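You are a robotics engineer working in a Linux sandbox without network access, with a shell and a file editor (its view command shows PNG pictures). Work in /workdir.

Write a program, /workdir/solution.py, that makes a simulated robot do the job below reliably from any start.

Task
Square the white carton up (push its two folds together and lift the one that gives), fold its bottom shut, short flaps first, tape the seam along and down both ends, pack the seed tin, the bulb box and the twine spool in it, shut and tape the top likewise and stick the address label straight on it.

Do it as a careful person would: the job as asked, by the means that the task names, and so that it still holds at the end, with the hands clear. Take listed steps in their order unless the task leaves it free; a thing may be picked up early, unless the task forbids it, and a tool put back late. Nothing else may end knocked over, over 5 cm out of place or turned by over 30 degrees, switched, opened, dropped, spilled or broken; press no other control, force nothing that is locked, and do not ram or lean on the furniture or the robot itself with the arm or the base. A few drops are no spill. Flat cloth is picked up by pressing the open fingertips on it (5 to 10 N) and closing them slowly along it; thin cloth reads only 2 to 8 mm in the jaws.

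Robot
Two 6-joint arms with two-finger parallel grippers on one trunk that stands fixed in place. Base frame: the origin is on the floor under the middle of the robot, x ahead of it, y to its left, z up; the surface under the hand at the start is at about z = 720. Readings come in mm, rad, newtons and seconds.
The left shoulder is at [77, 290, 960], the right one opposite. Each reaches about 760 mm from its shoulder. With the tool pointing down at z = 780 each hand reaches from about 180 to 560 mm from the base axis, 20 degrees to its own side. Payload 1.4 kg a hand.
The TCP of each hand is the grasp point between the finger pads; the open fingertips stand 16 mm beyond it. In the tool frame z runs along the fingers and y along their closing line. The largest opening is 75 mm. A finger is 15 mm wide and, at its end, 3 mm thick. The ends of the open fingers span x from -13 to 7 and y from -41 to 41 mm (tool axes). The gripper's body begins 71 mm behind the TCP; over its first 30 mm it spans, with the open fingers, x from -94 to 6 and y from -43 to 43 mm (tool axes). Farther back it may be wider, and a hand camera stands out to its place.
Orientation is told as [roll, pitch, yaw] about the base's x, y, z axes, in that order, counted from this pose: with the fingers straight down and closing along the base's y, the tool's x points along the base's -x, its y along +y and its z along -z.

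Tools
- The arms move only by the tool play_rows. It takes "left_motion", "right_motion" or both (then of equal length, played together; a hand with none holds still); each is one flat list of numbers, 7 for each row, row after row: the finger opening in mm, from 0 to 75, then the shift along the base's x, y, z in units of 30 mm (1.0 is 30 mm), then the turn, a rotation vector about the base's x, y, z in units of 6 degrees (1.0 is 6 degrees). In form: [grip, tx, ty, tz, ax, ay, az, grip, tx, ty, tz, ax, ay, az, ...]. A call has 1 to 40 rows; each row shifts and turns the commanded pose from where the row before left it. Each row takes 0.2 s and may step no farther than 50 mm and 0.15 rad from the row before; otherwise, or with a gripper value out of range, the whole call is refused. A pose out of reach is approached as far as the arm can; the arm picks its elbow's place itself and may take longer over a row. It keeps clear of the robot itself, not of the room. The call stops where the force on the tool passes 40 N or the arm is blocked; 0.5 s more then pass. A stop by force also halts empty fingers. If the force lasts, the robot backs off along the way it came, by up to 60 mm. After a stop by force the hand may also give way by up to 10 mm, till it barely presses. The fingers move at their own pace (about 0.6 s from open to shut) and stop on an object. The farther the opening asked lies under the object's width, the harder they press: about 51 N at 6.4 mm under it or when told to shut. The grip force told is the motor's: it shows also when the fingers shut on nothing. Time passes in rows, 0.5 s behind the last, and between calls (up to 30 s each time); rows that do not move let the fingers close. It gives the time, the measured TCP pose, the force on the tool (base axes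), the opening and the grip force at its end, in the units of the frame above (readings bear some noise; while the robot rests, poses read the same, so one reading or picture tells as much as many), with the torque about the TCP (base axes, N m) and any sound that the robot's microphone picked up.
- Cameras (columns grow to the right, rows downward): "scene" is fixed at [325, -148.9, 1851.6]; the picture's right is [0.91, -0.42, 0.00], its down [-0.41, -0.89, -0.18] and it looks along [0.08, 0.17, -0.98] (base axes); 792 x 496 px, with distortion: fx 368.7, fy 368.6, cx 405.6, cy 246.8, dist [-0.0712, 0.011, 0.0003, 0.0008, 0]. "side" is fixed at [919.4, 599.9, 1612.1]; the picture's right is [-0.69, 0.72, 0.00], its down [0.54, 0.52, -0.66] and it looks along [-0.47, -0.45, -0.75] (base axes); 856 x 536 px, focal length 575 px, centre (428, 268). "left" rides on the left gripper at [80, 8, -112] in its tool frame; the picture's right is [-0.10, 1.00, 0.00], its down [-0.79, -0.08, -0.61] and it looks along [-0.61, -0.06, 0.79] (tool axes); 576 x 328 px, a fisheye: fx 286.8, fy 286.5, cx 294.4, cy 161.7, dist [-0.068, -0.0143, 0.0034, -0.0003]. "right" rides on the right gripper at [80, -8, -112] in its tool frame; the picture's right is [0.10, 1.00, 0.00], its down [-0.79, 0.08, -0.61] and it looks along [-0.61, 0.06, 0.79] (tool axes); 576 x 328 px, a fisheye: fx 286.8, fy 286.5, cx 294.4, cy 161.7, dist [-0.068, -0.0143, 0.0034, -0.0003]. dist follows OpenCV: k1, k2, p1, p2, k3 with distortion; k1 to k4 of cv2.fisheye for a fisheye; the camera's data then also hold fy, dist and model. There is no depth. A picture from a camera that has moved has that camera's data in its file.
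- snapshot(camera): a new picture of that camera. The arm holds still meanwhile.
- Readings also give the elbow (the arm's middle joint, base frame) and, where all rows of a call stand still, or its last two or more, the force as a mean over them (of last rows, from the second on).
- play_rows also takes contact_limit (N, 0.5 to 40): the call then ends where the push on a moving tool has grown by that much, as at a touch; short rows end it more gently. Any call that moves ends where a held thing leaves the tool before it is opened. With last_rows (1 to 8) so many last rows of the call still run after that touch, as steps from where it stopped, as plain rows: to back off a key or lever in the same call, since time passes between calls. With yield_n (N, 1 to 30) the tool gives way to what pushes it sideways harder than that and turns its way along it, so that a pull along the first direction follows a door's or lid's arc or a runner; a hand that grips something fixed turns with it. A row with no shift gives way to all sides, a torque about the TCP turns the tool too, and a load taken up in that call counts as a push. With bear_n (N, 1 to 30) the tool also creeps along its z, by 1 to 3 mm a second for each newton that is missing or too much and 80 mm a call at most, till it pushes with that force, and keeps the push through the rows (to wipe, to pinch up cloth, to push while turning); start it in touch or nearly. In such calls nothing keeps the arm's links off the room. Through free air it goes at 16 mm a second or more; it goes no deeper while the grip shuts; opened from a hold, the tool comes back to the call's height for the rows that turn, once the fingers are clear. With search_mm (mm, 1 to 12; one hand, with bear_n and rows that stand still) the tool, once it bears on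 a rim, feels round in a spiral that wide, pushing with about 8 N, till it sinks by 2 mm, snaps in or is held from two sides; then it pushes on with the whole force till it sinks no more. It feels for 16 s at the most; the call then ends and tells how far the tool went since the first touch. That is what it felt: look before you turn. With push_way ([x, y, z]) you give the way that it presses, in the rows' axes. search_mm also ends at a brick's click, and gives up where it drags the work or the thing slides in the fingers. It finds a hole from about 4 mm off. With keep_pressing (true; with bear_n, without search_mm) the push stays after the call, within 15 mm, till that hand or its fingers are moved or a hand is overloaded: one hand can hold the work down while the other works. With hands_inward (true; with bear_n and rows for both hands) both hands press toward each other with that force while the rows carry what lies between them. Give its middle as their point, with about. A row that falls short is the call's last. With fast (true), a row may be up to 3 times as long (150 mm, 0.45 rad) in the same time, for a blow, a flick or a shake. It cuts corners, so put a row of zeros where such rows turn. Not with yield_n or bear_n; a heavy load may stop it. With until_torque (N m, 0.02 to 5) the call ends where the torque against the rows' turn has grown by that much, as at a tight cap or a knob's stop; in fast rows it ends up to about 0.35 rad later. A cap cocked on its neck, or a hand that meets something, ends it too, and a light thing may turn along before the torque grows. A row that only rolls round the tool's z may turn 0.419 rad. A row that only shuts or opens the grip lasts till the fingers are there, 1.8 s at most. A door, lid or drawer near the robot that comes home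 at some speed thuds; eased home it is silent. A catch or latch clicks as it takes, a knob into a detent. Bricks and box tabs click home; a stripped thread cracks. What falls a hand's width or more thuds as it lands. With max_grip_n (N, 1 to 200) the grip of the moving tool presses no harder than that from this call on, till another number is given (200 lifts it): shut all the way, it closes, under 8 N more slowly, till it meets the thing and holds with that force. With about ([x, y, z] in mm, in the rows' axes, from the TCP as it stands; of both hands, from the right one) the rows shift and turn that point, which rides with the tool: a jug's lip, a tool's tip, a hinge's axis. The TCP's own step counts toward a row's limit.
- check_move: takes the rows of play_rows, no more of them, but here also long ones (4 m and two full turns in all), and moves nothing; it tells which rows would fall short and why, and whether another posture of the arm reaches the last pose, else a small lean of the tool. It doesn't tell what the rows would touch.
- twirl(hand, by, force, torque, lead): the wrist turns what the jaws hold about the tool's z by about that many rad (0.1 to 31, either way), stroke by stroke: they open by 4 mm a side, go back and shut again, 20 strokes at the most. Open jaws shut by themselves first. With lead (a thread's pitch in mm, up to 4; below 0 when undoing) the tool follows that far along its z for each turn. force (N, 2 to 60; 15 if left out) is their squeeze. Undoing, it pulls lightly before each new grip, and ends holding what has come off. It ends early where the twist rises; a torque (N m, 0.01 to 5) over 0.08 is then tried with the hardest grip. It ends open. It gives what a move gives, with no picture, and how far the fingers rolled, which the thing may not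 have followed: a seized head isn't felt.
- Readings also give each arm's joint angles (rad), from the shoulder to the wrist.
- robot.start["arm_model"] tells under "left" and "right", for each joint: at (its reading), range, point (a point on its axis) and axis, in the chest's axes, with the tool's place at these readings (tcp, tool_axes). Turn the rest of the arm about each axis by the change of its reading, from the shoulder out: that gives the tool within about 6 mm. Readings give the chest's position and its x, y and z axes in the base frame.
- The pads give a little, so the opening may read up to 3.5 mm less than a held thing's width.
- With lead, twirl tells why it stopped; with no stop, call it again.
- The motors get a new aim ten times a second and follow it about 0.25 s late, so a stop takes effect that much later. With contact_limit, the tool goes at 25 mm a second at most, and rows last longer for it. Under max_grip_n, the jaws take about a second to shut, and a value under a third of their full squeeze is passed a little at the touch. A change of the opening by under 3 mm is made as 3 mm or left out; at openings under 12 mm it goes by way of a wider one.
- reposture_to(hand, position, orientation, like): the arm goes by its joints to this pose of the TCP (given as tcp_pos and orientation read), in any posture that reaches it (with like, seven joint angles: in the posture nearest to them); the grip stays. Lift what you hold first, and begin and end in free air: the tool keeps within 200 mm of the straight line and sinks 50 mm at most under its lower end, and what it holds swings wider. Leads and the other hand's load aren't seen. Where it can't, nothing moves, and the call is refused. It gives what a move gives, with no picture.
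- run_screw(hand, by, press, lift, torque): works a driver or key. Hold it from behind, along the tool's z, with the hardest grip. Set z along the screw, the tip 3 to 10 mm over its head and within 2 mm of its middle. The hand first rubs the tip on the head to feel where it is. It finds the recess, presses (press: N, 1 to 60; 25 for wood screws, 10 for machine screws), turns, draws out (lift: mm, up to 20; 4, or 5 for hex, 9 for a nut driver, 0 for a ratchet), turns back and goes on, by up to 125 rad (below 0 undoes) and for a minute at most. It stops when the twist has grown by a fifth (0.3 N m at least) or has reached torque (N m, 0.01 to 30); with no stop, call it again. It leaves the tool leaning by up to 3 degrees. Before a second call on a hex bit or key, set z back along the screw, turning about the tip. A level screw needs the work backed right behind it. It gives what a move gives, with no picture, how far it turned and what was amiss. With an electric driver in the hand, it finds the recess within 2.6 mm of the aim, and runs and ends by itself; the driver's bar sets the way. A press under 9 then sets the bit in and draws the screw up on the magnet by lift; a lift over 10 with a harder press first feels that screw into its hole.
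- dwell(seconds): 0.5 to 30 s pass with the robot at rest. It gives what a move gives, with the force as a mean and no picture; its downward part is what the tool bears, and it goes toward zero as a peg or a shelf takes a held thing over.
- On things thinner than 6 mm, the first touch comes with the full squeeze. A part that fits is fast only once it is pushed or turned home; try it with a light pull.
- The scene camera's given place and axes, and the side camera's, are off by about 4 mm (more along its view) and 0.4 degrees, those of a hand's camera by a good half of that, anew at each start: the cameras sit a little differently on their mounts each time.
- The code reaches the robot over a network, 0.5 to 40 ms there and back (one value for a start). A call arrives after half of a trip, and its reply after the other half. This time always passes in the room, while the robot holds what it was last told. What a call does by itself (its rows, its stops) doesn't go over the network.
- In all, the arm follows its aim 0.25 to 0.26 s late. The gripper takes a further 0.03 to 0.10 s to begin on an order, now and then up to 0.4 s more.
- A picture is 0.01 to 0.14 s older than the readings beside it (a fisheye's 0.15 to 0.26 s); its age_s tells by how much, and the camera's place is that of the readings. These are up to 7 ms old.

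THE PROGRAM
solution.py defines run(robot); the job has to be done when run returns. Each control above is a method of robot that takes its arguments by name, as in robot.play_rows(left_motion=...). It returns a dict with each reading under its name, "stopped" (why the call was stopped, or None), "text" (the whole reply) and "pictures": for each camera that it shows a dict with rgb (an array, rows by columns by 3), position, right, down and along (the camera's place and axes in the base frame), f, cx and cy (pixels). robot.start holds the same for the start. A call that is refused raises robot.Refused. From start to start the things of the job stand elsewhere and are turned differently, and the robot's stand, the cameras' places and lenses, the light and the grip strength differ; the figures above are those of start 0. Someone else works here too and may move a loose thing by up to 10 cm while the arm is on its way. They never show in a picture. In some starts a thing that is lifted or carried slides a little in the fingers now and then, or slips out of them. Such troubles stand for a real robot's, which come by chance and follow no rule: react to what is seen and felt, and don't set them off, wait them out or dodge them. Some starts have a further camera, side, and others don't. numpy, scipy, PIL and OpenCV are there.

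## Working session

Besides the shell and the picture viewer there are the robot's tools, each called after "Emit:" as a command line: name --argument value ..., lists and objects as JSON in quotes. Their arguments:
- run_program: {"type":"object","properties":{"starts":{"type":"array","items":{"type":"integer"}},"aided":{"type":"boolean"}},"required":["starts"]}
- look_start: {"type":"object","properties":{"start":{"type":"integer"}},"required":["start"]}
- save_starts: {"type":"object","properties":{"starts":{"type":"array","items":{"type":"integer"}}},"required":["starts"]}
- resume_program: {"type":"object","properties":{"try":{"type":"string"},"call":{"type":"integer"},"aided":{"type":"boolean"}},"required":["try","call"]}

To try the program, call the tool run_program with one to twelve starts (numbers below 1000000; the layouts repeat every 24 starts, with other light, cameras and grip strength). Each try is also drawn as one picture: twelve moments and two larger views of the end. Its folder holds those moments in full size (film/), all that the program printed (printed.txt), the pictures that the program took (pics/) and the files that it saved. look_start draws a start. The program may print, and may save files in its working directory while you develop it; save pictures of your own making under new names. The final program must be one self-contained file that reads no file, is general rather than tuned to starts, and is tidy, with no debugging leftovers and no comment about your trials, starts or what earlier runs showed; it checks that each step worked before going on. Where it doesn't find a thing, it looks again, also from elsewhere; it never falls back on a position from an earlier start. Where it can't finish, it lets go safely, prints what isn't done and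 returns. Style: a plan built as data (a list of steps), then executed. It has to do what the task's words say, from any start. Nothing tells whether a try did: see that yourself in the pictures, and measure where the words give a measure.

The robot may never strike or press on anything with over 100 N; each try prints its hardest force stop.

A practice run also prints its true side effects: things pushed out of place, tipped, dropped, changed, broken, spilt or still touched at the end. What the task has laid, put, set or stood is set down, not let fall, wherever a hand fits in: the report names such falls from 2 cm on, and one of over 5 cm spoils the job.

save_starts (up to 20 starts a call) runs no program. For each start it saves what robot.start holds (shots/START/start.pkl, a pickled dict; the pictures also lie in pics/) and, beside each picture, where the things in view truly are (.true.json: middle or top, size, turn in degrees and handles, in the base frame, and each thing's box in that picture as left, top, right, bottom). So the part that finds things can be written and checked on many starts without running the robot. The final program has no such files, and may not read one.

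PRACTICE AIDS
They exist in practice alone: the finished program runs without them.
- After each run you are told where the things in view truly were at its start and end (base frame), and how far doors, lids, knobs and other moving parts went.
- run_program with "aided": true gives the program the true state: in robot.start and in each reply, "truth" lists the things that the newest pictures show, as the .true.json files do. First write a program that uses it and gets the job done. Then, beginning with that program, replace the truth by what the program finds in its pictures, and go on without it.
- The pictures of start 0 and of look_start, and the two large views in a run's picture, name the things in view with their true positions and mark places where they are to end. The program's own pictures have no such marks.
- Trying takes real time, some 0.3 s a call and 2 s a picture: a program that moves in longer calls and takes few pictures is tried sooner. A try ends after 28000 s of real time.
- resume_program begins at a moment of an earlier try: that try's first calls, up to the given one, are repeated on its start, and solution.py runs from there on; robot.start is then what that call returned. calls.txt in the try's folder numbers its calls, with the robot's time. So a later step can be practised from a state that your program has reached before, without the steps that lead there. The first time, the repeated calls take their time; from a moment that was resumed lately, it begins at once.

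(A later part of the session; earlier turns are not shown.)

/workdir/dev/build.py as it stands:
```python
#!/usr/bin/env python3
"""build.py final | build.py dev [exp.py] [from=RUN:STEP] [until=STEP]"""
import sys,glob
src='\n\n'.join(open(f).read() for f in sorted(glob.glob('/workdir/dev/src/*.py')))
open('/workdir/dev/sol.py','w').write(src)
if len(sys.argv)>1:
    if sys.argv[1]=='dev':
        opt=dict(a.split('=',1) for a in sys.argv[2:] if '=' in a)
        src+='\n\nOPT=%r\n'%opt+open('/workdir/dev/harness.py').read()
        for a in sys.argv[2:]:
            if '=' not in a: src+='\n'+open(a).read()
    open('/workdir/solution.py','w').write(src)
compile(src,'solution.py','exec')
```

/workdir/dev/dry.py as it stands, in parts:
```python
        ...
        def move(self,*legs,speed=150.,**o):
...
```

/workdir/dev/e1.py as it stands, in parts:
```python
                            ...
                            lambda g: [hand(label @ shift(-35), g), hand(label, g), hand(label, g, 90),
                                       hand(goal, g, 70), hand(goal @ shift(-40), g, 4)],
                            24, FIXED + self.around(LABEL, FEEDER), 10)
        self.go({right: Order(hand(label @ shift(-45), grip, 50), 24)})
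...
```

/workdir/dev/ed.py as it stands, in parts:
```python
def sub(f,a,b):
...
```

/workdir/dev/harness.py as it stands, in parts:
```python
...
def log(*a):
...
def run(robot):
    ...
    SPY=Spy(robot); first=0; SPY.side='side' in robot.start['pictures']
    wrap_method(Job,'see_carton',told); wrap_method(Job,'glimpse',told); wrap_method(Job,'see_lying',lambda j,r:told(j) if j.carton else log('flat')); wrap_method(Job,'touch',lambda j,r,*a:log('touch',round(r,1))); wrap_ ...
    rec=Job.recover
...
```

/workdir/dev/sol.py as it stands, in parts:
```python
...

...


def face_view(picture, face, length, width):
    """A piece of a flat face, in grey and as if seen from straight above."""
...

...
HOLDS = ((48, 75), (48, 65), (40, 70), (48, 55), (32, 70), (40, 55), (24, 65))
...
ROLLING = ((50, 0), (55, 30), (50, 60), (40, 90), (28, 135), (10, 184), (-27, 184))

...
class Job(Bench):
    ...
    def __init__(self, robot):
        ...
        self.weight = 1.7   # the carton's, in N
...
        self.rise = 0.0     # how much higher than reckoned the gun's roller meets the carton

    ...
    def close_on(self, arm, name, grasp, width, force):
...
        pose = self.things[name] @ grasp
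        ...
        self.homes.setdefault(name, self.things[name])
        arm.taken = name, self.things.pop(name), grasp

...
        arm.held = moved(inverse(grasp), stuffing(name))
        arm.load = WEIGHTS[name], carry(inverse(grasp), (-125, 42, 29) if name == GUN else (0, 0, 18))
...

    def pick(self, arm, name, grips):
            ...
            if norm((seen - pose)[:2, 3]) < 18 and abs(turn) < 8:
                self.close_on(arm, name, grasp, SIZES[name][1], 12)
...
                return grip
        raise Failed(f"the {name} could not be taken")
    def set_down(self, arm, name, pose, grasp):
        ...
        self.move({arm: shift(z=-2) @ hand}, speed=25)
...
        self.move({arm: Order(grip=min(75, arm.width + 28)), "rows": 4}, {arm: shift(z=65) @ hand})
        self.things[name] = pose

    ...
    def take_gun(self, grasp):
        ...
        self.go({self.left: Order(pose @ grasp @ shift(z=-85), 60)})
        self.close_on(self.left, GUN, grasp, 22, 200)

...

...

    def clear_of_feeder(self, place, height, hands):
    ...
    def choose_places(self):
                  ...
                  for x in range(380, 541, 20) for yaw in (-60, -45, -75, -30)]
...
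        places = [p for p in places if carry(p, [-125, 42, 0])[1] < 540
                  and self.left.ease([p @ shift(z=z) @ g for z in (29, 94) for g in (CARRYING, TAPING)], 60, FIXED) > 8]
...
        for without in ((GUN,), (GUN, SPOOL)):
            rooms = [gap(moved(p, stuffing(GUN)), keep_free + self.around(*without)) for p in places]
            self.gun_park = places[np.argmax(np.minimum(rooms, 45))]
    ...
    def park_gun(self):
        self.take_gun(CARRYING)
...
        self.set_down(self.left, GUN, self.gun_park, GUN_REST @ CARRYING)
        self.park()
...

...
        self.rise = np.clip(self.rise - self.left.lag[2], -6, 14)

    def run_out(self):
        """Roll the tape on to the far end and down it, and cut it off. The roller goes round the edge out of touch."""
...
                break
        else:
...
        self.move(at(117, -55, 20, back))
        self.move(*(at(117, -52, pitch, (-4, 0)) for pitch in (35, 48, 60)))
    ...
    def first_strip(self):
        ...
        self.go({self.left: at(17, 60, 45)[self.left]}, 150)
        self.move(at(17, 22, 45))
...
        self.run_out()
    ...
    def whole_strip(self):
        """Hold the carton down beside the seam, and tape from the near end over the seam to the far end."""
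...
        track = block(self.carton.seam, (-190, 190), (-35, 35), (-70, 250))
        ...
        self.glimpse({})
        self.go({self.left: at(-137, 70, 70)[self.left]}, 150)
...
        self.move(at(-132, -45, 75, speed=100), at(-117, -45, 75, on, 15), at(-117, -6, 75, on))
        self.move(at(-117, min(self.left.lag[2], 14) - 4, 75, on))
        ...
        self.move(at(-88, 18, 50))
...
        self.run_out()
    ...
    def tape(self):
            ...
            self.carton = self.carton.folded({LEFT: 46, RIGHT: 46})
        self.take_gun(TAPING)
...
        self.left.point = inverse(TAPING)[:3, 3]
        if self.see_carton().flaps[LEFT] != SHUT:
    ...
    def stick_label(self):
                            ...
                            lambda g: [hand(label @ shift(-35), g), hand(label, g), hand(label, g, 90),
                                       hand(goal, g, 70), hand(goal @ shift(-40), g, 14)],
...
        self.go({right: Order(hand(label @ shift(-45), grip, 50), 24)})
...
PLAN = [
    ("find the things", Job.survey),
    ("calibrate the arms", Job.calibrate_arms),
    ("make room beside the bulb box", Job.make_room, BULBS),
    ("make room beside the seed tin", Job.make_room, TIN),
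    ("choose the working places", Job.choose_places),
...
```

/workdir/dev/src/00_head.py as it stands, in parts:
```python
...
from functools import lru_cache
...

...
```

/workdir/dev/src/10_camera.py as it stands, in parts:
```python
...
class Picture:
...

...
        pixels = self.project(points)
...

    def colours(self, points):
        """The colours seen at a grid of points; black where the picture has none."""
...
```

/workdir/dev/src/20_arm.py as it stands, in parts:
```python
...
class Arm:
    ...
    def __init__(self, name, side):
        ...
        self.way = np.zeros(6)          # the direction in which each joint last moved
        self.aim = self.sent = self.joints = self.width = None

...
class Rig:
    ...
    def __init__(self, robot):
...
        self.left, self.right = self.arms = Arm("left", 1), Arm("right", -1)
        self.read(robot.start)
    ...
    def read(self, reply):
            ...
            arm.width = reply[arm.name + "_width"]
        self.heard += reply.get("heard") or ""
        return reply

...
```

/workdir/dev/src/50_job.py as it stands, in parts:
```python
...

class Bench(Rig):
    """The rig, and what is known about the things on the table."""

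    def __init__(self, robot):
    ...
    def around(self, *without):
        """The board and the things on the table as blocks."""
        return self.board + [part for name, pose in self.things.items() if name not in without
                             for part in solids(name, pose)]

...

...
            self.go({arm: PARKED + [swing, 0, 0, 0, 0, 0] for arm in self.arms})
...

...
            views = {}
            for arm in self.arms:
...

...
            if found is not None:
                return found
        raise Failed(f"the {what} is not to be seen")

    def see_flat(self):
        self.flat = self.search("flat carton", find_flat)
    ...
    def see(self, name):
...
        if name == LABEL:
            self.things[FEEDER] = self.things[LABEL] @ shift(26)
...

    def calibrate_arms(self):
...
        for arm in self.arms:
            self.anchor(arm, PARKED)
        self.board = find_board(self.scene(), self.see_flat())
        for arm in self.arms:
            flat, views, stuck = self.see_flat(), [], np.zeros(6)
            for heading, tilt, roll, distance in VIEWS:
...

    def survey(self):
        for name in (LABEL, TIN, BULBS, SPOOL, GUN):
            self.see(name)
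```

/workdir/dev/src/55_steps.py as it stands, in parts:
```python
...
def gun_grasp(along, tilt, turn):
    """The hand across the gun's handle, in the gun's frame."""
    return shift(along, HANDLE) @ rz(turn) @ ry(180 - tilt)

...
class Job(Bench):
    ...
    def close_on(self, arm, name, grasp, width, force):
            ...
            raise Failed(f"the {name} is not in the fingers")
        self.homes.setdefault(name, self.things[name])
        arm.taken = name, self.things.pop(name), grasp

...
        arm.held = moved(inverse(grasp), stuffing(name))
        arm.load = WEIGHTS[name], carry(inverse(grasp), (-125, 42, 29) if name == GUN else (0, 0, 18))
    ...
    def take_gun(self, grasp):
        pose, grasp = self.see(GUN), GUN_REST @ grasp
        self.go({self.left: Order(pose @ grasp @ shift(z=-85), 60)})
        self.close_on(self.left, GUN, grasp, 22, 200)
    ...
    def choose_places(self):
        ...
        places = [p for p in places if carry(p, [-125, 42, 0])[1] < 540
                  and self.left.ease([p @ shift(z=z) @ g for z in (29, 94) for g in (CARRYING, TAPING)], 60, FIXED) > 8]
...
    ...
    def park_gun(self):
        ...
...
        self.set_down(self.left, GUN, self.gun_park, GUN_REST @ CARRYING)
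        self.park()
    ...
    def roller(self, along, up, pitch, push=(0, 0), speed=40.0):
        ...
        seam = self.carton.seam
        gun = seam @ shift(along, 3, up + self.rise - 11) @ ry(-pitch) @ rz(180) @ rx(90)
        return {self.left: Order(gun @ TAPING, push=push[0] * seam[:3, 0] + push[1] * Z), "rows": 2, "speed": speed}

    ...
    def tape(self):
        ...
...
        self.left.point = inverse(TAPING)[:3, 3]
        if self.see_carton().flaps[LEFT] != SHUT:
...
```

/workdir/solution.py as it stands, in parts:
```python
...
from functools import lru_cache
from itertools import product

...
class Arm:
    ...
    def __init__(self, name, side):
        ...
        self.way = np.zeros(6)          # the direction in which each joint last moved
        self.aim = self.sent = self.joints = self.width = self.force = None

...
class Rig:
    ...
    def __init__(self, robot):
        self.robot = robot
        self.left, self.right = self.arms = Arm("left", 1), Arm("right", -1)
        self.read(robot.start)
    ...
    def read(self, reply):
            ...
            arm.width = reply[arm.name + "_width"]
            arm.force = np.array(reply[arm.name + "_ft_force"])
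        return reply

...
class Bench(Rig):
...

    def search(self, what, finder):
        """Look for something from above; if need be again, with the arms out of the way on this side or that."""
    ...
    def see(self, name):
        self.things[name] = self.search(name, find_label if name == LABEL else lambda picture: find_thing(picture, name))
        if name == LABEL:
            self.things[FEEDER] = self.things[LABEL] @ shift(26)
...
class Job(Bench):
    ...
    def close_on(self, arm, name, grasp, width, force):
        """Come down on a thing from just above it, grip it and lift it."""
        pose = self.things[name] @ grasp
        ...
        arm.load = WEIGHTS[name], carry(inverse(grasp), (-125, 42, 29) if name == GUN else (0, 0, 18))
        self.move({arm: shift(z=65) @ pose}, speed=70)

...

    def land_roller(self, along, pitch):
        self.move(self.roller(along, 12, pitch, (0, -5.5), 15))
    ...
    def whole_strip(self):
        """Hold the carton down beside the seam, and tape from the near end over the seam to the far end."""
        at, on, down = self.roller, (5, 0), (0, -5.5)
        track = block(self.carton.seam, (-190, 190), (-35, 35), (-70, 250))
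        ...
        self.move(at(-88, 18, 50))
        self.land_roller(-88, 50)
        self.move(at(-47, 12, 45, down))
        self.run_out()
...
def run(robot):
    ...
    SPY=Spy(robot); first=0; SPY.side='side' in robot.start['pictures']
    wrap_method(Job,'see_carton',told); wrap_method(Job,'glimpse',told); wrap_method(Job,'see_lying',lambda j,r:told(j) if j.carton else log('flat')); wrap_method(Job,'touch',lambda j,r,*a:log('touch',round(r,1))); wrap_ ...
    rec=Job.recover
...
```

View /workdir/v/a.png

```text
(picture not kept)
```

```bash
cd /workdir/dev; python3 - <<'E'
from ed import *
# sounds
sub('20','''        self.robot = robot
        self.left,''','''        self.robot, self.heard = robot, ""
        self.left,''')
sub('20','''            arm.force = np.array(reply[arm.name + "_ft_force"])
        return reply''','''        self.heard += reply.get("heard") or ""
        return reply''')
sub('20','self.joints = self.width = self.force = None','self.joints = self.width = None')
# search
between('50','    def search(self, what, finder):','    def see_flat','''    def overviews(self):
        """Pictures from above: as things are, then with the arms out of the way on this side or that."""
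        yield self.scene()
        for swing in (0, -0.5, 0.5):
            self.go({arm: PARKED + [swing, 0, 0, 0, 0, 0] for arm in self.arms})
            yield self.scene()

    def close_views(self):
        """Pictures of the table from the hands."""
        for x, y in ((420, 480), (600, 450), (420, 250), (620, 220), (470, 30)):
            views = {}
            for arm in self.arms:
                target = np.array([x, arm.side * y, TABLE])
                poses = [arm.view(target, bearing(target - arm.base), tilt, 0, distance)
                         for distance in (380, 450) for tilt in (5, 20)]
                views[arm] = Order(arm.choose(poses, lambda pose: [pose], 75, self.obstacles()), 75)
            self.go(views)
            yield from self.glance(*self.arms)

    def search(self, what, finder, more=()):
        for picture in chain(self.overviews(), more):
            found = finder(picture)
            if found is not None:
                return found
        raise Failed(f"the {what} is not to be seen")

''')
sub('50','''        self.things[name] = self.search(name, find_label if name == LABEL else lambda picture: find_thing(picture, name))
''','''        finder = find_label if name == LABEL else lambda picture: find_thing(picture, name)
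        self.things[name] = self.search(name, finder, self.close_views())
''')
sub('00','from itertools import product','from itertools import chain, product')
between('50','    def survey(self):','            flat, views, stuck','''    def calibrate_arms(self):
        """Find each arm's errors from its camera's views of the flat carton."""
        for arm in self.arms:
            self.anchor(arm, PARKED)
        self.board = find_board(self.scene(), self.see_flat())
        for arm in self.arms:
''')
open('src/50_job.py','a').write('''
    def survey(self):
        for name in (LABEL, TIN, BULBS, SPOOL, GUN):
            self.see(name)
''')
# gun
sub('35','''def face_view(''','''def hub_outline(picture, gun):
    """At what radius the dark ring round the gun's hub shows, in the directions toward the handle."""
    radii = np.arange(22, 52, 0.25)
    spokes = [ring(*HUB[:2], 55, radius)[12:27] for radius in radii]
    return radii[picture.colours(carry(gun, spokes)).sum(2).argmin(0)]


def face_view(''')
sub('55','''"""Come down on a thing from just above it, grip it and lift it."""''','''"""Come down on a thing from just above it and grip it."""''')
sub('55','''        arm.taken = name, self.things.pop(name), grasp
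        arm.held''','''        arm.taken = name, self.things.pop(name), grasp

    def lift(self, arm):
        name, pose, grasp = arm.taken
        arm.held''')
sub('55','self.move({arm: shift(z=65) @ pose}, speed=70)','self.move({arm: shift(z=65) @ pose @ grasp}, speed=70)')
sub('55','''SIZES[name][1], 12)
''','''SIZES[name][1], 12)
                self.lift(arm)
''')
sub('55','''        self.move({arm: Order(grip=min(75, arm.width + 28)), "rows": 4}, {arm: shift(z=65) @ hand})
''','''        if norm(arm.lag) > 15:      # it rests on something: stop pressing before letting go
            hand = arm.pose
            self.move({arm: hand})
        self.move({arm: Order(grip=min(75, arm.width + 28)), "rows": 4}, {arm: shift(z=65) @ hand})
''')
sub('55','''        self.close_on(self.left, GUN, grasp, 22, 200)
''','''        self.close_on(self.left, GUN, grasp, 22, 200)

    def see_hub(self):
        return hub_outline(self.glance(self.left)[0], self.left.pose @ inverse(GUN_REST @ TAPING))

    def check_gun(self):
        if np.median(abs(self.see_hub() - self.hub)) > 2.5:
            raise Failed("the tape gun has slid in the fingers")
''')
sub('55','''        self.take_gun(CARRYING)
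        self.set_down(''','''        self.take_gun(CARRYING)
        self.lift(self.left)
        self.set_down(''')
sub('55','''        self.take_gun(CARRYING)
        blocks''','''        self.take_gun(CARRYING)
        self.lift(self.left)
        blocks''')
sub('55','''        self.take_gun(TAPING)
''','''        self.take_gun(TAPING)
        self.hub = self.see_hub()
        if abs(np.median(self.hub) - 38) > 9:
            raise Failed("the fingers are not in their place on the tape gun")
        self.lift(self.left)
        self.check_gun()
''')
sub('55','''        self.rise = 0.0 ''','''        self.hub = None     # how the gun's hub showed when the fingers shut on it
        self.rise = 0.0 ''')
sub('55','''        self.move(at(17, 22, 45))
        self.land_roller(17, 45)''','''        self.move(at(17, 22, 45))
        self.check_gun()
        self.roll_on(at(17, 12, 45, DOWN, 15))''')
sub('55','''        self.go({self.left: at(-137, 70, 70)[self.left]}, 150)
''','''        self.go({self.left: at(-137, 70, 70)[self.left]}, 150)
        self.check_gun()
''')
sub('55','''        self.land_roller(-88, 50)
        self.move(at(-47, 12, 45, down))''','''        self.roll_on(at(-88, 12, 50, DOWN, 15))
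        self.move(at(-47, 12, 45, DOWN))''')
sub('55','at, on, down = self.roller, (5, 0), (0, -5.5)','at, on = self.roller, (5, 0)')
between('55','    def land_roller(','''        self.move(at(117, -55, 20, back))''','''    def roll_on(self, *legs):
        """Play legs that end with the roller on the carton's top, and note its height there."""
        self.move(*legs)
        self.rise = np.clip(self.rise - self.left.lag[2], -6, 14)

    def run_out(self):
        """Roll the tape on to the far end and down it, and cut it off. The roller goes round the edge out of touch."""
        at, back, self.heard = self.roller, (-5, 0), ""
        self.roll_on(at(57, 12, 45, DOWN), at(102, 12, 25, DOWN))
        if "rip" not in self.heard:
            raise Failed("no tape comes off the gun")
        for up in (-8, -15):
            self.move(at(102, 15, 25), at(123, 15, 20))
            self.move(at(123, up, 20))
            self.move(at(117, up, 20, back, 20))
            if self.left.lag[2] > -11:
                break
        else:
            raise Failed("the roller does not get round the edge")
''')
sub('55','''ROLLING = (''','''DOWN = (0, -5.5)    # the roller's push that makes the tape stick
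ROLLING = (''')
sub('55','''hand(goal @ shift(-40), g, 4)],
                            24, FIXED + self.around(LABEL, FEEDER), 10)''','''hand(goal @ shift(-40), g, 14)],
                            24, self.obstacles(LABEL, FEEDER), 10)''')
sub('55','''        places = [p for p in places if carry(p, [-125, 42, 0])[1] < 540
''','''        picture = self.scene()
        places = [p for p in places if carry(p, [-125, 42, 0])[1] < 540
''')
sub('55','''        for without in ((GUN,), (GUN, SPOOL)):
''','''        places.sort(key=lambda p: not picture.shows(carry(p, outline(GUN))))
        for without in ((GUN,), (GUN, SPOOL)):
''')
sub('10','''    def colours(self, points):''','''    def shows(self, points):
        pixels = self.project(points)
        return min(pixels.min(), (self.grey.shape[::-1] - pixels).min()) > 6

    def colours(self, points):''')
sub('/workdir/dev/harness.py',"wrap_method(Job,'land_roller',lambda j,*a:log('rise',round(j.rise,1)))","wrap_method(Job,'roll_on',lambda j,*a:log('rise',round(j.rise,1))); wrap_method(Job,'see_hub',lambda j,r:log('hub',r[::2],'' if j.hub is None else np.median(abs(r-j.hub))))")
E
grep -n "\.force" src/*.py harness.py dry.py; python3 build.py; ./lg 094_start43 10 11 | cut -c1-160; grep -n press_flaps ../runs/094_start43/trace.txt | head -24 | ./sq | cut -c1-150; cat dry.py
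```

```text
harness.py:49:    log(tag,*[f'{a.name[0]} tip{a.tip} lag{a.lag} w{a.width} F{a.force};' for a in job.arms if norm(a.aim-PARKED)>.01])
[183] == 10
[184] [476 18] 49.9 c 83 [19 0 21 -2] [74] | [484 25 891] y-130.0
[200] [472 15] 49.5 c 87 [59 -3 69 0] [68] | [475 20 891] y-130.0
[201] == 11
93:185 430s press_flaps 19 l [545 100 998] lag[-2 -2 0] a1 w0 r [411 -65 999] lag[-1 2 -1] a0 w0
94:186 432s press_flaps 20 l [534 91 948] lag[-3 -4 2] a1 w0 r [423 -54 952] lag[-2 3 -1] a0 w0
95:187 433s press_flaps 23 l [526 82 943] lag[-5 -6 0] a1 w0 r [434 -44 946] lag[-2 3 -2] a1 w0
96:188 434s press_flaps 23 l [518 75 935] lag[-5 -5 0] a1 w0 r [440 -39 937] lag[-1 4 -2] a1 w0
97:189 436s press_flaps 23 l [516 71 928] lag[-7 -6 -4] a2 w0 r [445 -33 929] lag[-1 3 -4] a1 w0
98:190 436s press_flaps 23 l [516 71 928] lag[-7 -6 -3] a1 w0 r [444 -33 927] lag[-1 3 -2] a0 w0
99:191 438s press_flaps 23 l [513 70 925] lag[-4 -4 0] a1 w0 r [445 -33 928] lag[-1 3 -3] a0 w0
100:192 439s press_flaps 23 l [508 65 911] lag[-1 -1 1] a1 w0 r [448 -27 915] lag[-2 -2 -2] a1 w0
101:193 440s press_flaps 23 l [506 63 894] lag[2 1 7] a1 w0 r [448 -24 899] lag[-3 -5 3] a2 w0
102:194 442s press_flaps 23 l [508 65 884] lag[-1 -1 6] a0 w0 r [448 -24 896] lag[-3 -5 -5] a2 w0
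103:195 443s press_flaps 23 l [508 67 875] lag[1 -2 5] a1 w0 r [438 -35 867] lag[5 5 13] a2 w0
104:196 446s press_flaps 28 l [523 74 999] lag[-5 0 -8] a2 w0 r [438 -35 1001] lag[-3 -4 -10] a2 w0
105:197 451s press_flaps 30 l [234 534 990] lag[-2 0 0] a1 w0 r [216 -539 1002] lag[-1 -1 -1] a1 w0
119:224 532s press_flaps 19 l [399 97 929] lag[2 -1 -1] a1 w0 r [526 -21 1001] lag[-1 1 -1] a0 w0
120:225 534s press_flaps 20 l [424 79 883] lag[0 -3 1] a0 w0 r [520 -16 951] lag[-6 6 -3] a1 w0
121:226 535s press_flaps 23 l [424 80 882] lag[-1 -3 2] a0 w0 r [519 -14 949] lag[-12 10 -8] a3 w0
122:227 536s press_flaps 23 l [425 80 883] lag[-2 -3 1] a1 w0 r [511 -8 944] lag[-4 4 -3] a2 w0
123:228 537s press_flaps 23 l [427 78 886] lag[-4 -2 -2] a1 w0 r [499 -5 932] lag[1 7 0] a1 w0
124:229 538s press_flaps 23 l [430 76 890] lag[-7 0 -6] a1 w0 r [480 5 901] lag[19 -2 19] a5 w0
125:230 540s press_flaps 23 l [430 77 890] lag[-7 0 -6] a1 w0 r [487 7 901] lag[12 -3 7] a3 w0
126:231 541s press_flaps 23 l [430 76 890] lag[-7 0 -6] a1 w0 r [498 6 900] lag[0 -3 -3] a1 w0
127:232 544s press_flaps 28 l [399 95 936] lag[-1 3 -3] a1 w0 r [519 -10 1005] lag[-3 -1 -5] a1 w0
128:233 548s press_flaps 30 l [234 535 985] lag[-2 0 5] a1 w0 r [215 -541 1002] lag[-1 1 -1] a0 w0
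136:247 595s press_flaps 19 l [457 67 1003] lag[-2 -2 -4] a1 w0 r [535 -29 998] lag[-1 2 1] a0 w0
"""dry.py starts... [steps=a:b]: ideal robot, looks return the expected state; prints thin margins and clearances"""
import sys; sys.path.insert(0,'/workdir/dev')
import sol as S, numpy as np, time, traceback
from sol import *
from lay import layout
import pickle, collections
opt=dict(a.split('=') for a in sys.argv[1:] if '=' in a); lo,hi=map(int,opt.get('steps','0:99').split(':'))
def one(s):
    L=layout(s); d=pickle.load(open(f'/workdir/shots/{s}/start.pkl','rb')); notes=collections.OrderedDict(); clock=[0]
    if L['gun'][0,3]>1500: L['gun']=on_table(600,300,5)
    class Rb: start=d
    class J(Job):
        def move(self,*legs,speed=150.,**o):
            moving=[a for a in self.arms if any(a in l for l in legs)]; clock[0]+=.5
            f=sys._getframe(1)
            while f.f_code.co_name in('travel','go','shut','park'): f=f.f_back
            for l in legs:
                q0={a:a.aim for a in self.arms}; clock[0]+=.2*len(self.stages(moving,l,l.get('speed',speed),False))
                for a in self.arms: a.joints=a.aim; a.width=a.grip or self.w
                if not lo<=self.k<hi: continue
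                def note(what,v): k=(self.k,f.f_code.co_name,f.f_lineno,what); notes[k]=min(notes.get(k,99),v)
                for u in (.33,.67,1):
                    sh={a:a.shape(q0[a]+(a.aim-q0[a])*u,a.grip) for a in self.arms}
                    if (g:=apart(*sh.values()))<8: note('apart',round(g))
                    for a in moving:
                        for n,b in [('board',self.board),('body',FIXED[1:])]+[(n,solids(n,p)) for n,p in self.things.items()]:
                            if (g:=gap(sh[a],b))<6 and not(n==f.f_locals.get('name')): note(a.name[0]+':'+n,round(g))
                        if (g:=gap(sh[a][:62],FIXED[:1]))<8: note(a.name[0]+':table',round(g))
                for a in moving:
                    if (m:=a.joints_for(a.goal)[1])<.03: note(a.name[0]+':m'+str(np.argmin(np.r_[np.minimum(a.aim-JOINT_LOW,JOINT_HIGH-a.aim),m+1e-3])+1),round(float(m),2))
        def wait(self,*a): clock[0]+=.5
        def send(self,*a): pass
        def settle(self,*a,**k): clock[0]+=3
        def scene(self): return None
        def glance(self,*a): return [None]
        def see_lying(self): return self.flat,self.carton.corner if self.carton else 0
        def see_flat(self): return self.flat
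        def see_carton(self): self.carton=self.carton._replace(corner=88 if self.carton.pose[2,2]>.5 else 79); return self.carton
        def glimpse(self,f): self.carton=self.carton.folded(f)
        def see(self,n): return self.things[n]
        def close_on(self,arm,name,grasp,width,force): self.w=width; Job.close_on(self,arm,name,grasp,width,force); self.w=width
        def check_flaps(self,*a): pass
        def slide(self,a,b,*r):
            Job.slide(self,a,b,*r)
            if not self.carton:
                rim=np.c_[FLAT_POINTS,np.zeros(len(FLAT_POINTS))]; g=min(gap(moved(between(a,b,u),rim),self.around()) for u in np.linspace(.1,1,10))
                self.flat=b; notes[(self.k,'slide',len(notes),'gap')]=round(g)
        def shift_thing(self,arm,name,k): Job.shift_thing(self,arm,name,k); notes[(self.k,'shifted',0,name)]=self.things[name][:2,3].round().tolist()
    exec(open('/workdir/dev/dry_extra.py').read(),globals(),dict(J=J))
    j=J(Rb); j.flat=L['flat']; j.w=3; S.find_thing=lambda p,n:j.things[n]
    for a in j.arms: a.aim=a.joints=PARKED; a.sent=a.links(PARKED)[6]
    j.things={TIN:L['tin'],BULBS:L['bulb'],SPOOL:L['spool'],GUN:L['gun']@shift(141,-50),LABEL:L['label']@rz(90),FEEDER:L['label']@rz(90)@shift(26)}
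    j.board=find_board(Picture(d['pictures']['scene']),j.flat); t=time.time()
    for j.k,(what,step,*args) in list(enumerate(PLAN))[2:hi]:
        try: step(j,*args)
        except Failed as e: notes[(j.k,'FAILED',traceback.extract_tb(e.__traceback__)[1].lineno,what)]=str(e); break
    print('start',s,f'{clock[0]:.0f}s cpu {time.time()-t:.0f}s goal y',j.flipping is not None and [round(p[1,3]) for p in (j.flat_goal,j.folding,j.flipping,j.packing)],'|',*[f'{k[0]}.{k[1]}:{k[2]} {k[3]} {v};' for k,v in notes.items() if k[0]>=lo or k[1]=='FAILED'],flush=True)
if __name__=='__main__':
    from multiprocessing import Pool
    ss=[int(a) for a in sys.argv[1:] if '=' not in a] or range(24)
    Pool(2).map(one,ss,1)
```

```bash
cd /workdir/dev; python3 - <<'E'
from ed import *
sub('55','''        self.homes.setdefault(name, self.things[name])
        arm.taken = name, self.things.pop(name), grasp

    def lift(self, arm):
        name, pose, grasp = arm.taken
''','''
    def lift(self, arm, name, grasp):
        pose = self.things.pop(name)
        self.homes.setdefault(name, pose)
        arm.taken = name, pose, grasp
''')
sub('55','self.lift(arm)\n','self.lift(arm, name, grasp)\n')
s=open('src/55_steps.py').read()
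s=s.replace('''        self.take_gun(CARRYING)
        self.lift(self.left)
''','''        self.grip_gun(CARRYING)
        self.lift(self.left, GUN, CARRYING)
''').replace('self.lift(self.left)','self.lift(self.left, GUN, TAPING)').replace('take_gun','grip_gun').replace('GUN_REST @ CARRYING','CARRYING').replace('GUN_REST @ TAPING','TAPING')
open('src/55_steps.py','w').write(s)
sub('55','''    """The hand across the gun's handle, in the gun's frame."""
    return shift(''','''    """The hand across the gun's handle, from the gun's place on the table."""
    return GUN_REST @ shift(''')
sub('55','''        pose, grasp = self.see(GUN), GUN_REST @ grasp
        self.go({self.left: Order(pose @ grasp''','''        self.go({self.left: Order(self.see(GUN) @ grasp''')
sub('55','for z in (29, 94) for g','for z in (0, 65) for g')
sub('55','''@ rz(180) @ rx(90)
        return {self.left''','''@ rz(180) @ rx(90) @ inverse(GUN_REST)
        return {self.left''')
sub('55','self.left.point = inverse(TAPING)[:3, 3]','self.left.point = (inverse(TAPING) @ GUN_REST)[:3, 3]')
sub('50','''        return self.board + [part for name, pose in self.things.items() if name not in without
                             for part in solids(name, pose)]''','''        parts = [part for name, pose in self.things.items() if name not in without for part in solids(name, pose)]
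        return self.board + (parts if self.things else [UNSURVEYED])''')
sub('50','''

class Bench''','''UNSURVEYED = block(np.eye(4), (230, 2000), (-1500, 1500), (TABLE, TABLE + 65))


class Bench''')
sub('/workdir/dev/harness.py',' F{a.force}','')
sub('/workdir/dev/dry.py',"def scene(self): return None","def scene(self): return Picture(d['pictures']['scene'])\n        def see_hub(self): return np.full(9,38.)\n        def roll_on(self,*l): self.move(*l); self.heard='rip'")
E
python3 build.py; sed -n 1,12p src/50_job.py; cat dry_extra.py lay.py; cat > d16.py <<'E'
from pic import *
from lay import layout
from multiprocessing import Pool
def one(s):
    L=layout(s); d=pickle.load(open(f'/workdir/shots/{s}/start.pkl','rb')); p=Picture(d['pictures']['scene']); out=[]
    T={TIN:L['tin'],BULBS:L['bulb'],SPOOL:L['spool'],GUN:L['gun']@shift(141,-50),LABEL:L['label']@rz(90)}
    for n,t in T.items():
        f=find_label(p) if n==LABEL else find_thing(p,n)
        out.append(f"{n[:4]} {'-' if f is None else round(norm((f-t)[:2,3]))}{'' if p.shows(carry(t,outline(n))) else ' OFF'}")
    l0=layout(s%24)
    return f"{s} cam {p.pose[:3,3].round()} {bearing(p.pose[:,0]):.0f} f{p.focal[0]:.0f} {p.grey.shape} {' '.join(out)} dlay {norm((l0['label']-L['label'])[:2,3]):.0f}"
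print(*Pool(2).map(one,[4,5,6,19]+list(range(100,120))),sep='\n')
E
OMP_NUM_THREADS=1 python3 d16.py
```

```text
# ---------------------------------------------------------------- knowing the table

# Views of the flat carton for calibration: inward heading, tilt, roll, the camera's distance.
VIEWS = ((95, 40, -5, 400), (65, 30, 35, 350), (5, 55, 125, 390), (-20, 55, 175, 300),
         (-20, 30, 15, 360), (65, 10, -65, 370), (90, 50, -165, 400), (60, 55, -120, 380))
FIXED = [block(np.eye(4), (230, 2000), (-1500, 1500), (0, TABLE)), block(np.eye(4), (-200, 153), (-360, 360), (0, 960))]
UNSURVEYED = block(np.eye(4), (230, 2000), (-1500, 1500), (TABLE, TABLE + 65))


class Bench(Rig):
    """The rig, and what is known about the things on the table."""


J.seam_taped=lambda s,*a:True
J.glance=lambda s,*a:[None]*len(a)
J.inside=lambda s,n:n not in s.things
J.ends_taped=lambda s:True
S.taped=lambda *a:0
S.face_view=lambda *a:0
S.find_print=lambda p,f,x:None if f[2,3]<800 else 0
import sys,json,glob; sys.path.insert(0,'/workdir/dev')
from sol import *
def layout(s):
    T={}
    for f in sorted(glob.glob(f'/workdir/shots/{s}/pics/*.true.json')):
        for t in json.load(open(f))['things']: T[t['name']]=t
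    P=lambda n:on_table(*T[n].get('centre',T[n].get('top'))[:2],T[n]['yaw']) if n in T else on_table(2000,0,0)
    d=dict(flat=P('white carton inside')@shift(75,44.3),tin=P('seed tin'),bulb=P('bulb box'),spool=P('twine spool'),gun=P('red tape gun'),label=P('address label'))
    d['feeder']=P('label feeder') if 'label feeder' in T else d['label']@shift(0,26)
    return d
if __name__=='__main__':
    S=.22; W,H=int(1400*S),int(720*S); ims=[]
    for s in range(24):
        L=layout(s); im=np.full((H,W,3),255,np.uint8)
        px=lambda p:np.int32(np.stack([(700-p[...,1])*S,(920-p[...,0])*S],-1)*16)
        for x in range(300,901,100): cv2.line(im,tuple(px(np.array([x,700.]))),tuple(px(np.array([x,-700.]))),(225,225,225),1,shift=4)
        for y in range(-600,601,200): cv2.line(im,tuple(px(np.array([0.,y]))),tuple(px(np.array([1000.,y]))),(225,225,225) if y else (150,150,150),1,shift=4)
        def box(P,x0,x1,y0,y1,c): cv2.polylines(im,[px(carry(P,[[x0,y0,0],[x1,y0,0],[x1,y1,0],[x0,y1,0]]))],True,c,1,cv2.LINE_AA,shift=4)
        box(L['flat'],-180,180,-126,126,(0,0,0)); box(L['flat'],172,180,-50,50,(0,0,255)); box(L['tin'],-47,47,-28,28,(0,150,0)); box(L['bulb'],-52,52,-28,28,(150,0,150)); box(L['spool'],-22,22,-22,22,(0,130,200)); box(L['feeder'],-60,60,-59,59,(200,0,0)); box(L['label'],-38,38,-57,57,(200,150,0))
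        box(L['gun'],-153,-20,-27,-6,(0,0,255)); box(L['gun'],-18,90,-46,62,(0,0,255)); box(L['gun'],90,153,-62,-20,(0,0,255))
        cv2.putText(im,str(s),(2,14),0,.5,(0,0,0)); im[-1]=im[:,-1]=0; ims.append(im)
    cv2.imwrite('/workdir/v/a.png',np.vstack([np.hstack(ims[i:i+4]) for i in range(0,24,4)]))
4 cam [ 127.   15. 1838.] -88 f525 (496, 792) seed 5 bulb 5 twin 6 tape - labe 4 dlay 0
5 cam [ 366. -223. 1900.] -19 f356 (496, 792) seed 3 bulb 3 twin 5 tape 5 labe 4 dlay 0
6 cam [ 309.   67. 1891.] -84 f534 (496, 792) seed - bulb 3 twin 9 tape - OFF labe 3 dlay 0
19 cam [ 228. -207. 1850.] -57 f597 (496, 792) seed 9 bulb 9 twin - tape - labe 11 dlay 0
100 cam [ -57. -179. 2128.] -68 f639 (496, 792) seed 12 bulb 11 twin 22 tape - labe 12 dlay 0
101 cam [ 365. -434. 1829.] -27 f380 (496, 792) seed - bulb 12 twin - tape 20 labe 12 dlay 0
102 cam [ 169.   71. 1866.] -96 f510 (496, 792) seed 5 bulb 5 twin 6 tape - labe 4 dlay 0
103 cam [  54.  -42. 2212.] -72 f639 (496, 792) seed - bulb 3 twin 9 tape - labe 5 dlay 0
104 cam [ 274. -216. 1886.] -55 f435 (496, 792) seed 2 bulb 3 twin 5 tape 8 labe 2 dlay 0
105 cam [ 313. -274. 1883.] -29 f361 (496, 792) seed 6 bulb 7 twin 10 tape - labe 6 dlay 0
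106 cam [ 217.  -90. 1886.] -63 f520 (496, 792) seed - bulb 13 twin 6 tape - labe - dlay 0
107 cam [ 260.    2. 1893.] -68 f531 (496, 792) seed 5 bulb 7 twin 7 tape - labe 7 dlay 0
108 cam [  11.   48. 1841.] -119 f441 (496, 792) seed 7 bulb 7 twin 9 tape 5 labe 6 dlay 0
109 cam [  22. -298. 1867.] -58 f428 (496, 792) seed 6 bulb 4 twin - tape - labe 8 dlay 0
110 cam [ -62.  162. 2173.] -95 f639 (496, 792) seed 14 bulb 13 twin 14 tape 15 labe 13 dlay 1
111 cam [ 235. -182. 1942.] -37 f473 (496, 792) seed 2 bulb 3 twin 1 tape - labe 3 dlay 0
112 cam [ 158. -328. 1843.] -56 f494 (496, 792) seed - bulb 4 twin - tape - labe 3 dlay 0
113 cam [ 211.  163. 1879.] -132 f461 (496, 792) seed 9 bulb 10 twin 6 tape 10 labe 8 dlay 0
114 cam [ 273. -162. 1874.] -51 f436 (496, 792) seed 12 bulb 10 twin 16 tape - labe 11 dlay 0
115 cam [ 194.  168. 1816.] -135 f488 (496, 792) seed 6 bulb 7 twin 7 tape 1454 OFF labe 6 dlay 1
116 cam [ 168.  -95. 1848.] -63 f539 (496, 792) seed - bulb 6 twin 5 tape 6 labe - dlay 0
117 cam [ 586.  -32. 1940.] 82 f574 (496, 792) seed 4 bulb 6 twin 4 tape 2 labe 5 dlay 0
118 cam [ 206.  -84. 1863.] -65 f474 (496, 792) seed - bulb 13 twin 13 tape 12 labe 12 dlay 0
119 cam [ 264. -238. 1842.] -24 f364 (496, 792) seed - bulb 3 twin - tape - labe 2 dlay 1
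```

```bash
cd /workdir/dev; python3 - <<'E'
from ed import *
sub('55','''    ("find the things", Job.survey),
    ("calibrate the arms", Job.calibrate_arms),
''','''    ("calibrate the arms", Job.calibrate_arms),
    ("find the things", Job.survey),
''')
sub('/workdir/dev/d16.py','''{'-' if f is None''','''{'-%.1f'%hid(t,n) if f is None''')
sub('/workdir/dev/d16.py','''    for n,t in T.items():''','''    class R: start=d
    b=Bench(R); m=covered(p,b.shapes()); hid=lambda t,n:read_at(m,p.project(carry(t,outline(n))),0).mean()
    for n,t in T.items():''')
E
python3 build.py; OMP_NUM_THREADS=1 python3 d16.py | grep -o "^[0-9]*\|[a-z]* -[01]\.[0-9]" | tr '\n' ' '; OMP_NUM_THREADS=1 python3 dry.py 14 19 steps=23:26 | cut -c1-600
cat > e40.py <<'E'
_sv=Job.survey
def survey(j):
    _sv(j)
    for i,p in enumerate(j.close_views()):
        out=[]
        for n in (LABEL,TIN,BULBS,SPOOL,GUN):
            f=find_label(p) if n==LABEL else find_thing(p,n)
            if f is not None: out.append(f'{n} {difference(j.things[n],f)[[0,1,5]].round()}')
        log('close',i,*out)
    j.park()
PLAN[1]=('find',survey)
def hubs(j):
    for g in (TAPING,):
        j.grip_gun(g); j.hub=None; j.hub=j.see_hub(); j.lift(j.left,GUN,g); j.see_hub()
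        j.carton=Carton(j.folding@shift(z=50),90,(90,)*8); j.left.point=(inverse(TAPING) @ GUN_REST)[:3, 3]
        for a in ((17,60,45),(-137,70,70)):
            j.go({j.left:j.roller(*a)[j.left]},150); j.see_hub()
        j.left.point=Z*FINGERTIP
        j.set_down(j.left,GUN,j.gun_park,g); j.park()
PLAN[6]=('hubs',hubs)
E
python3 build.py dev e40.py until=7 retry=3
```

```text
4 tape -0.6 5 6 seed -0.8 tape -0.0 19 twin -0.9 tape -0.3 100 tape -0.9 101 seed -0.7 twin -0.6 102 tape -0.3 103 seed -0.8 tape -0.2 104 105 tape -0.0 106 seed -1.0 tape -0.3 labe -0.4 107 tape -0.2 108 109 twin -1.0 tape -0.9 110 111 tape -0.3 112 seed -0.6 twin -1.0 tape -0.7 113 114 tape -0.2 115 116 seed -1.0 labe -0.3 117 118 seed -1.0 119 seed -0.3 twin -0.4 tape -0.6 start 19 867s cpu 16s goal y [40, 20, 0, -25] | 25.stick_label:1926 r:label 4; 25.stick_label:1927 r:label -2;
start 14 898s cpu 17s goal y [80, 20, 98, -25] | 25.stick_label:1926 r:label 4; 25.stick_label:1927 r:label -2;
```

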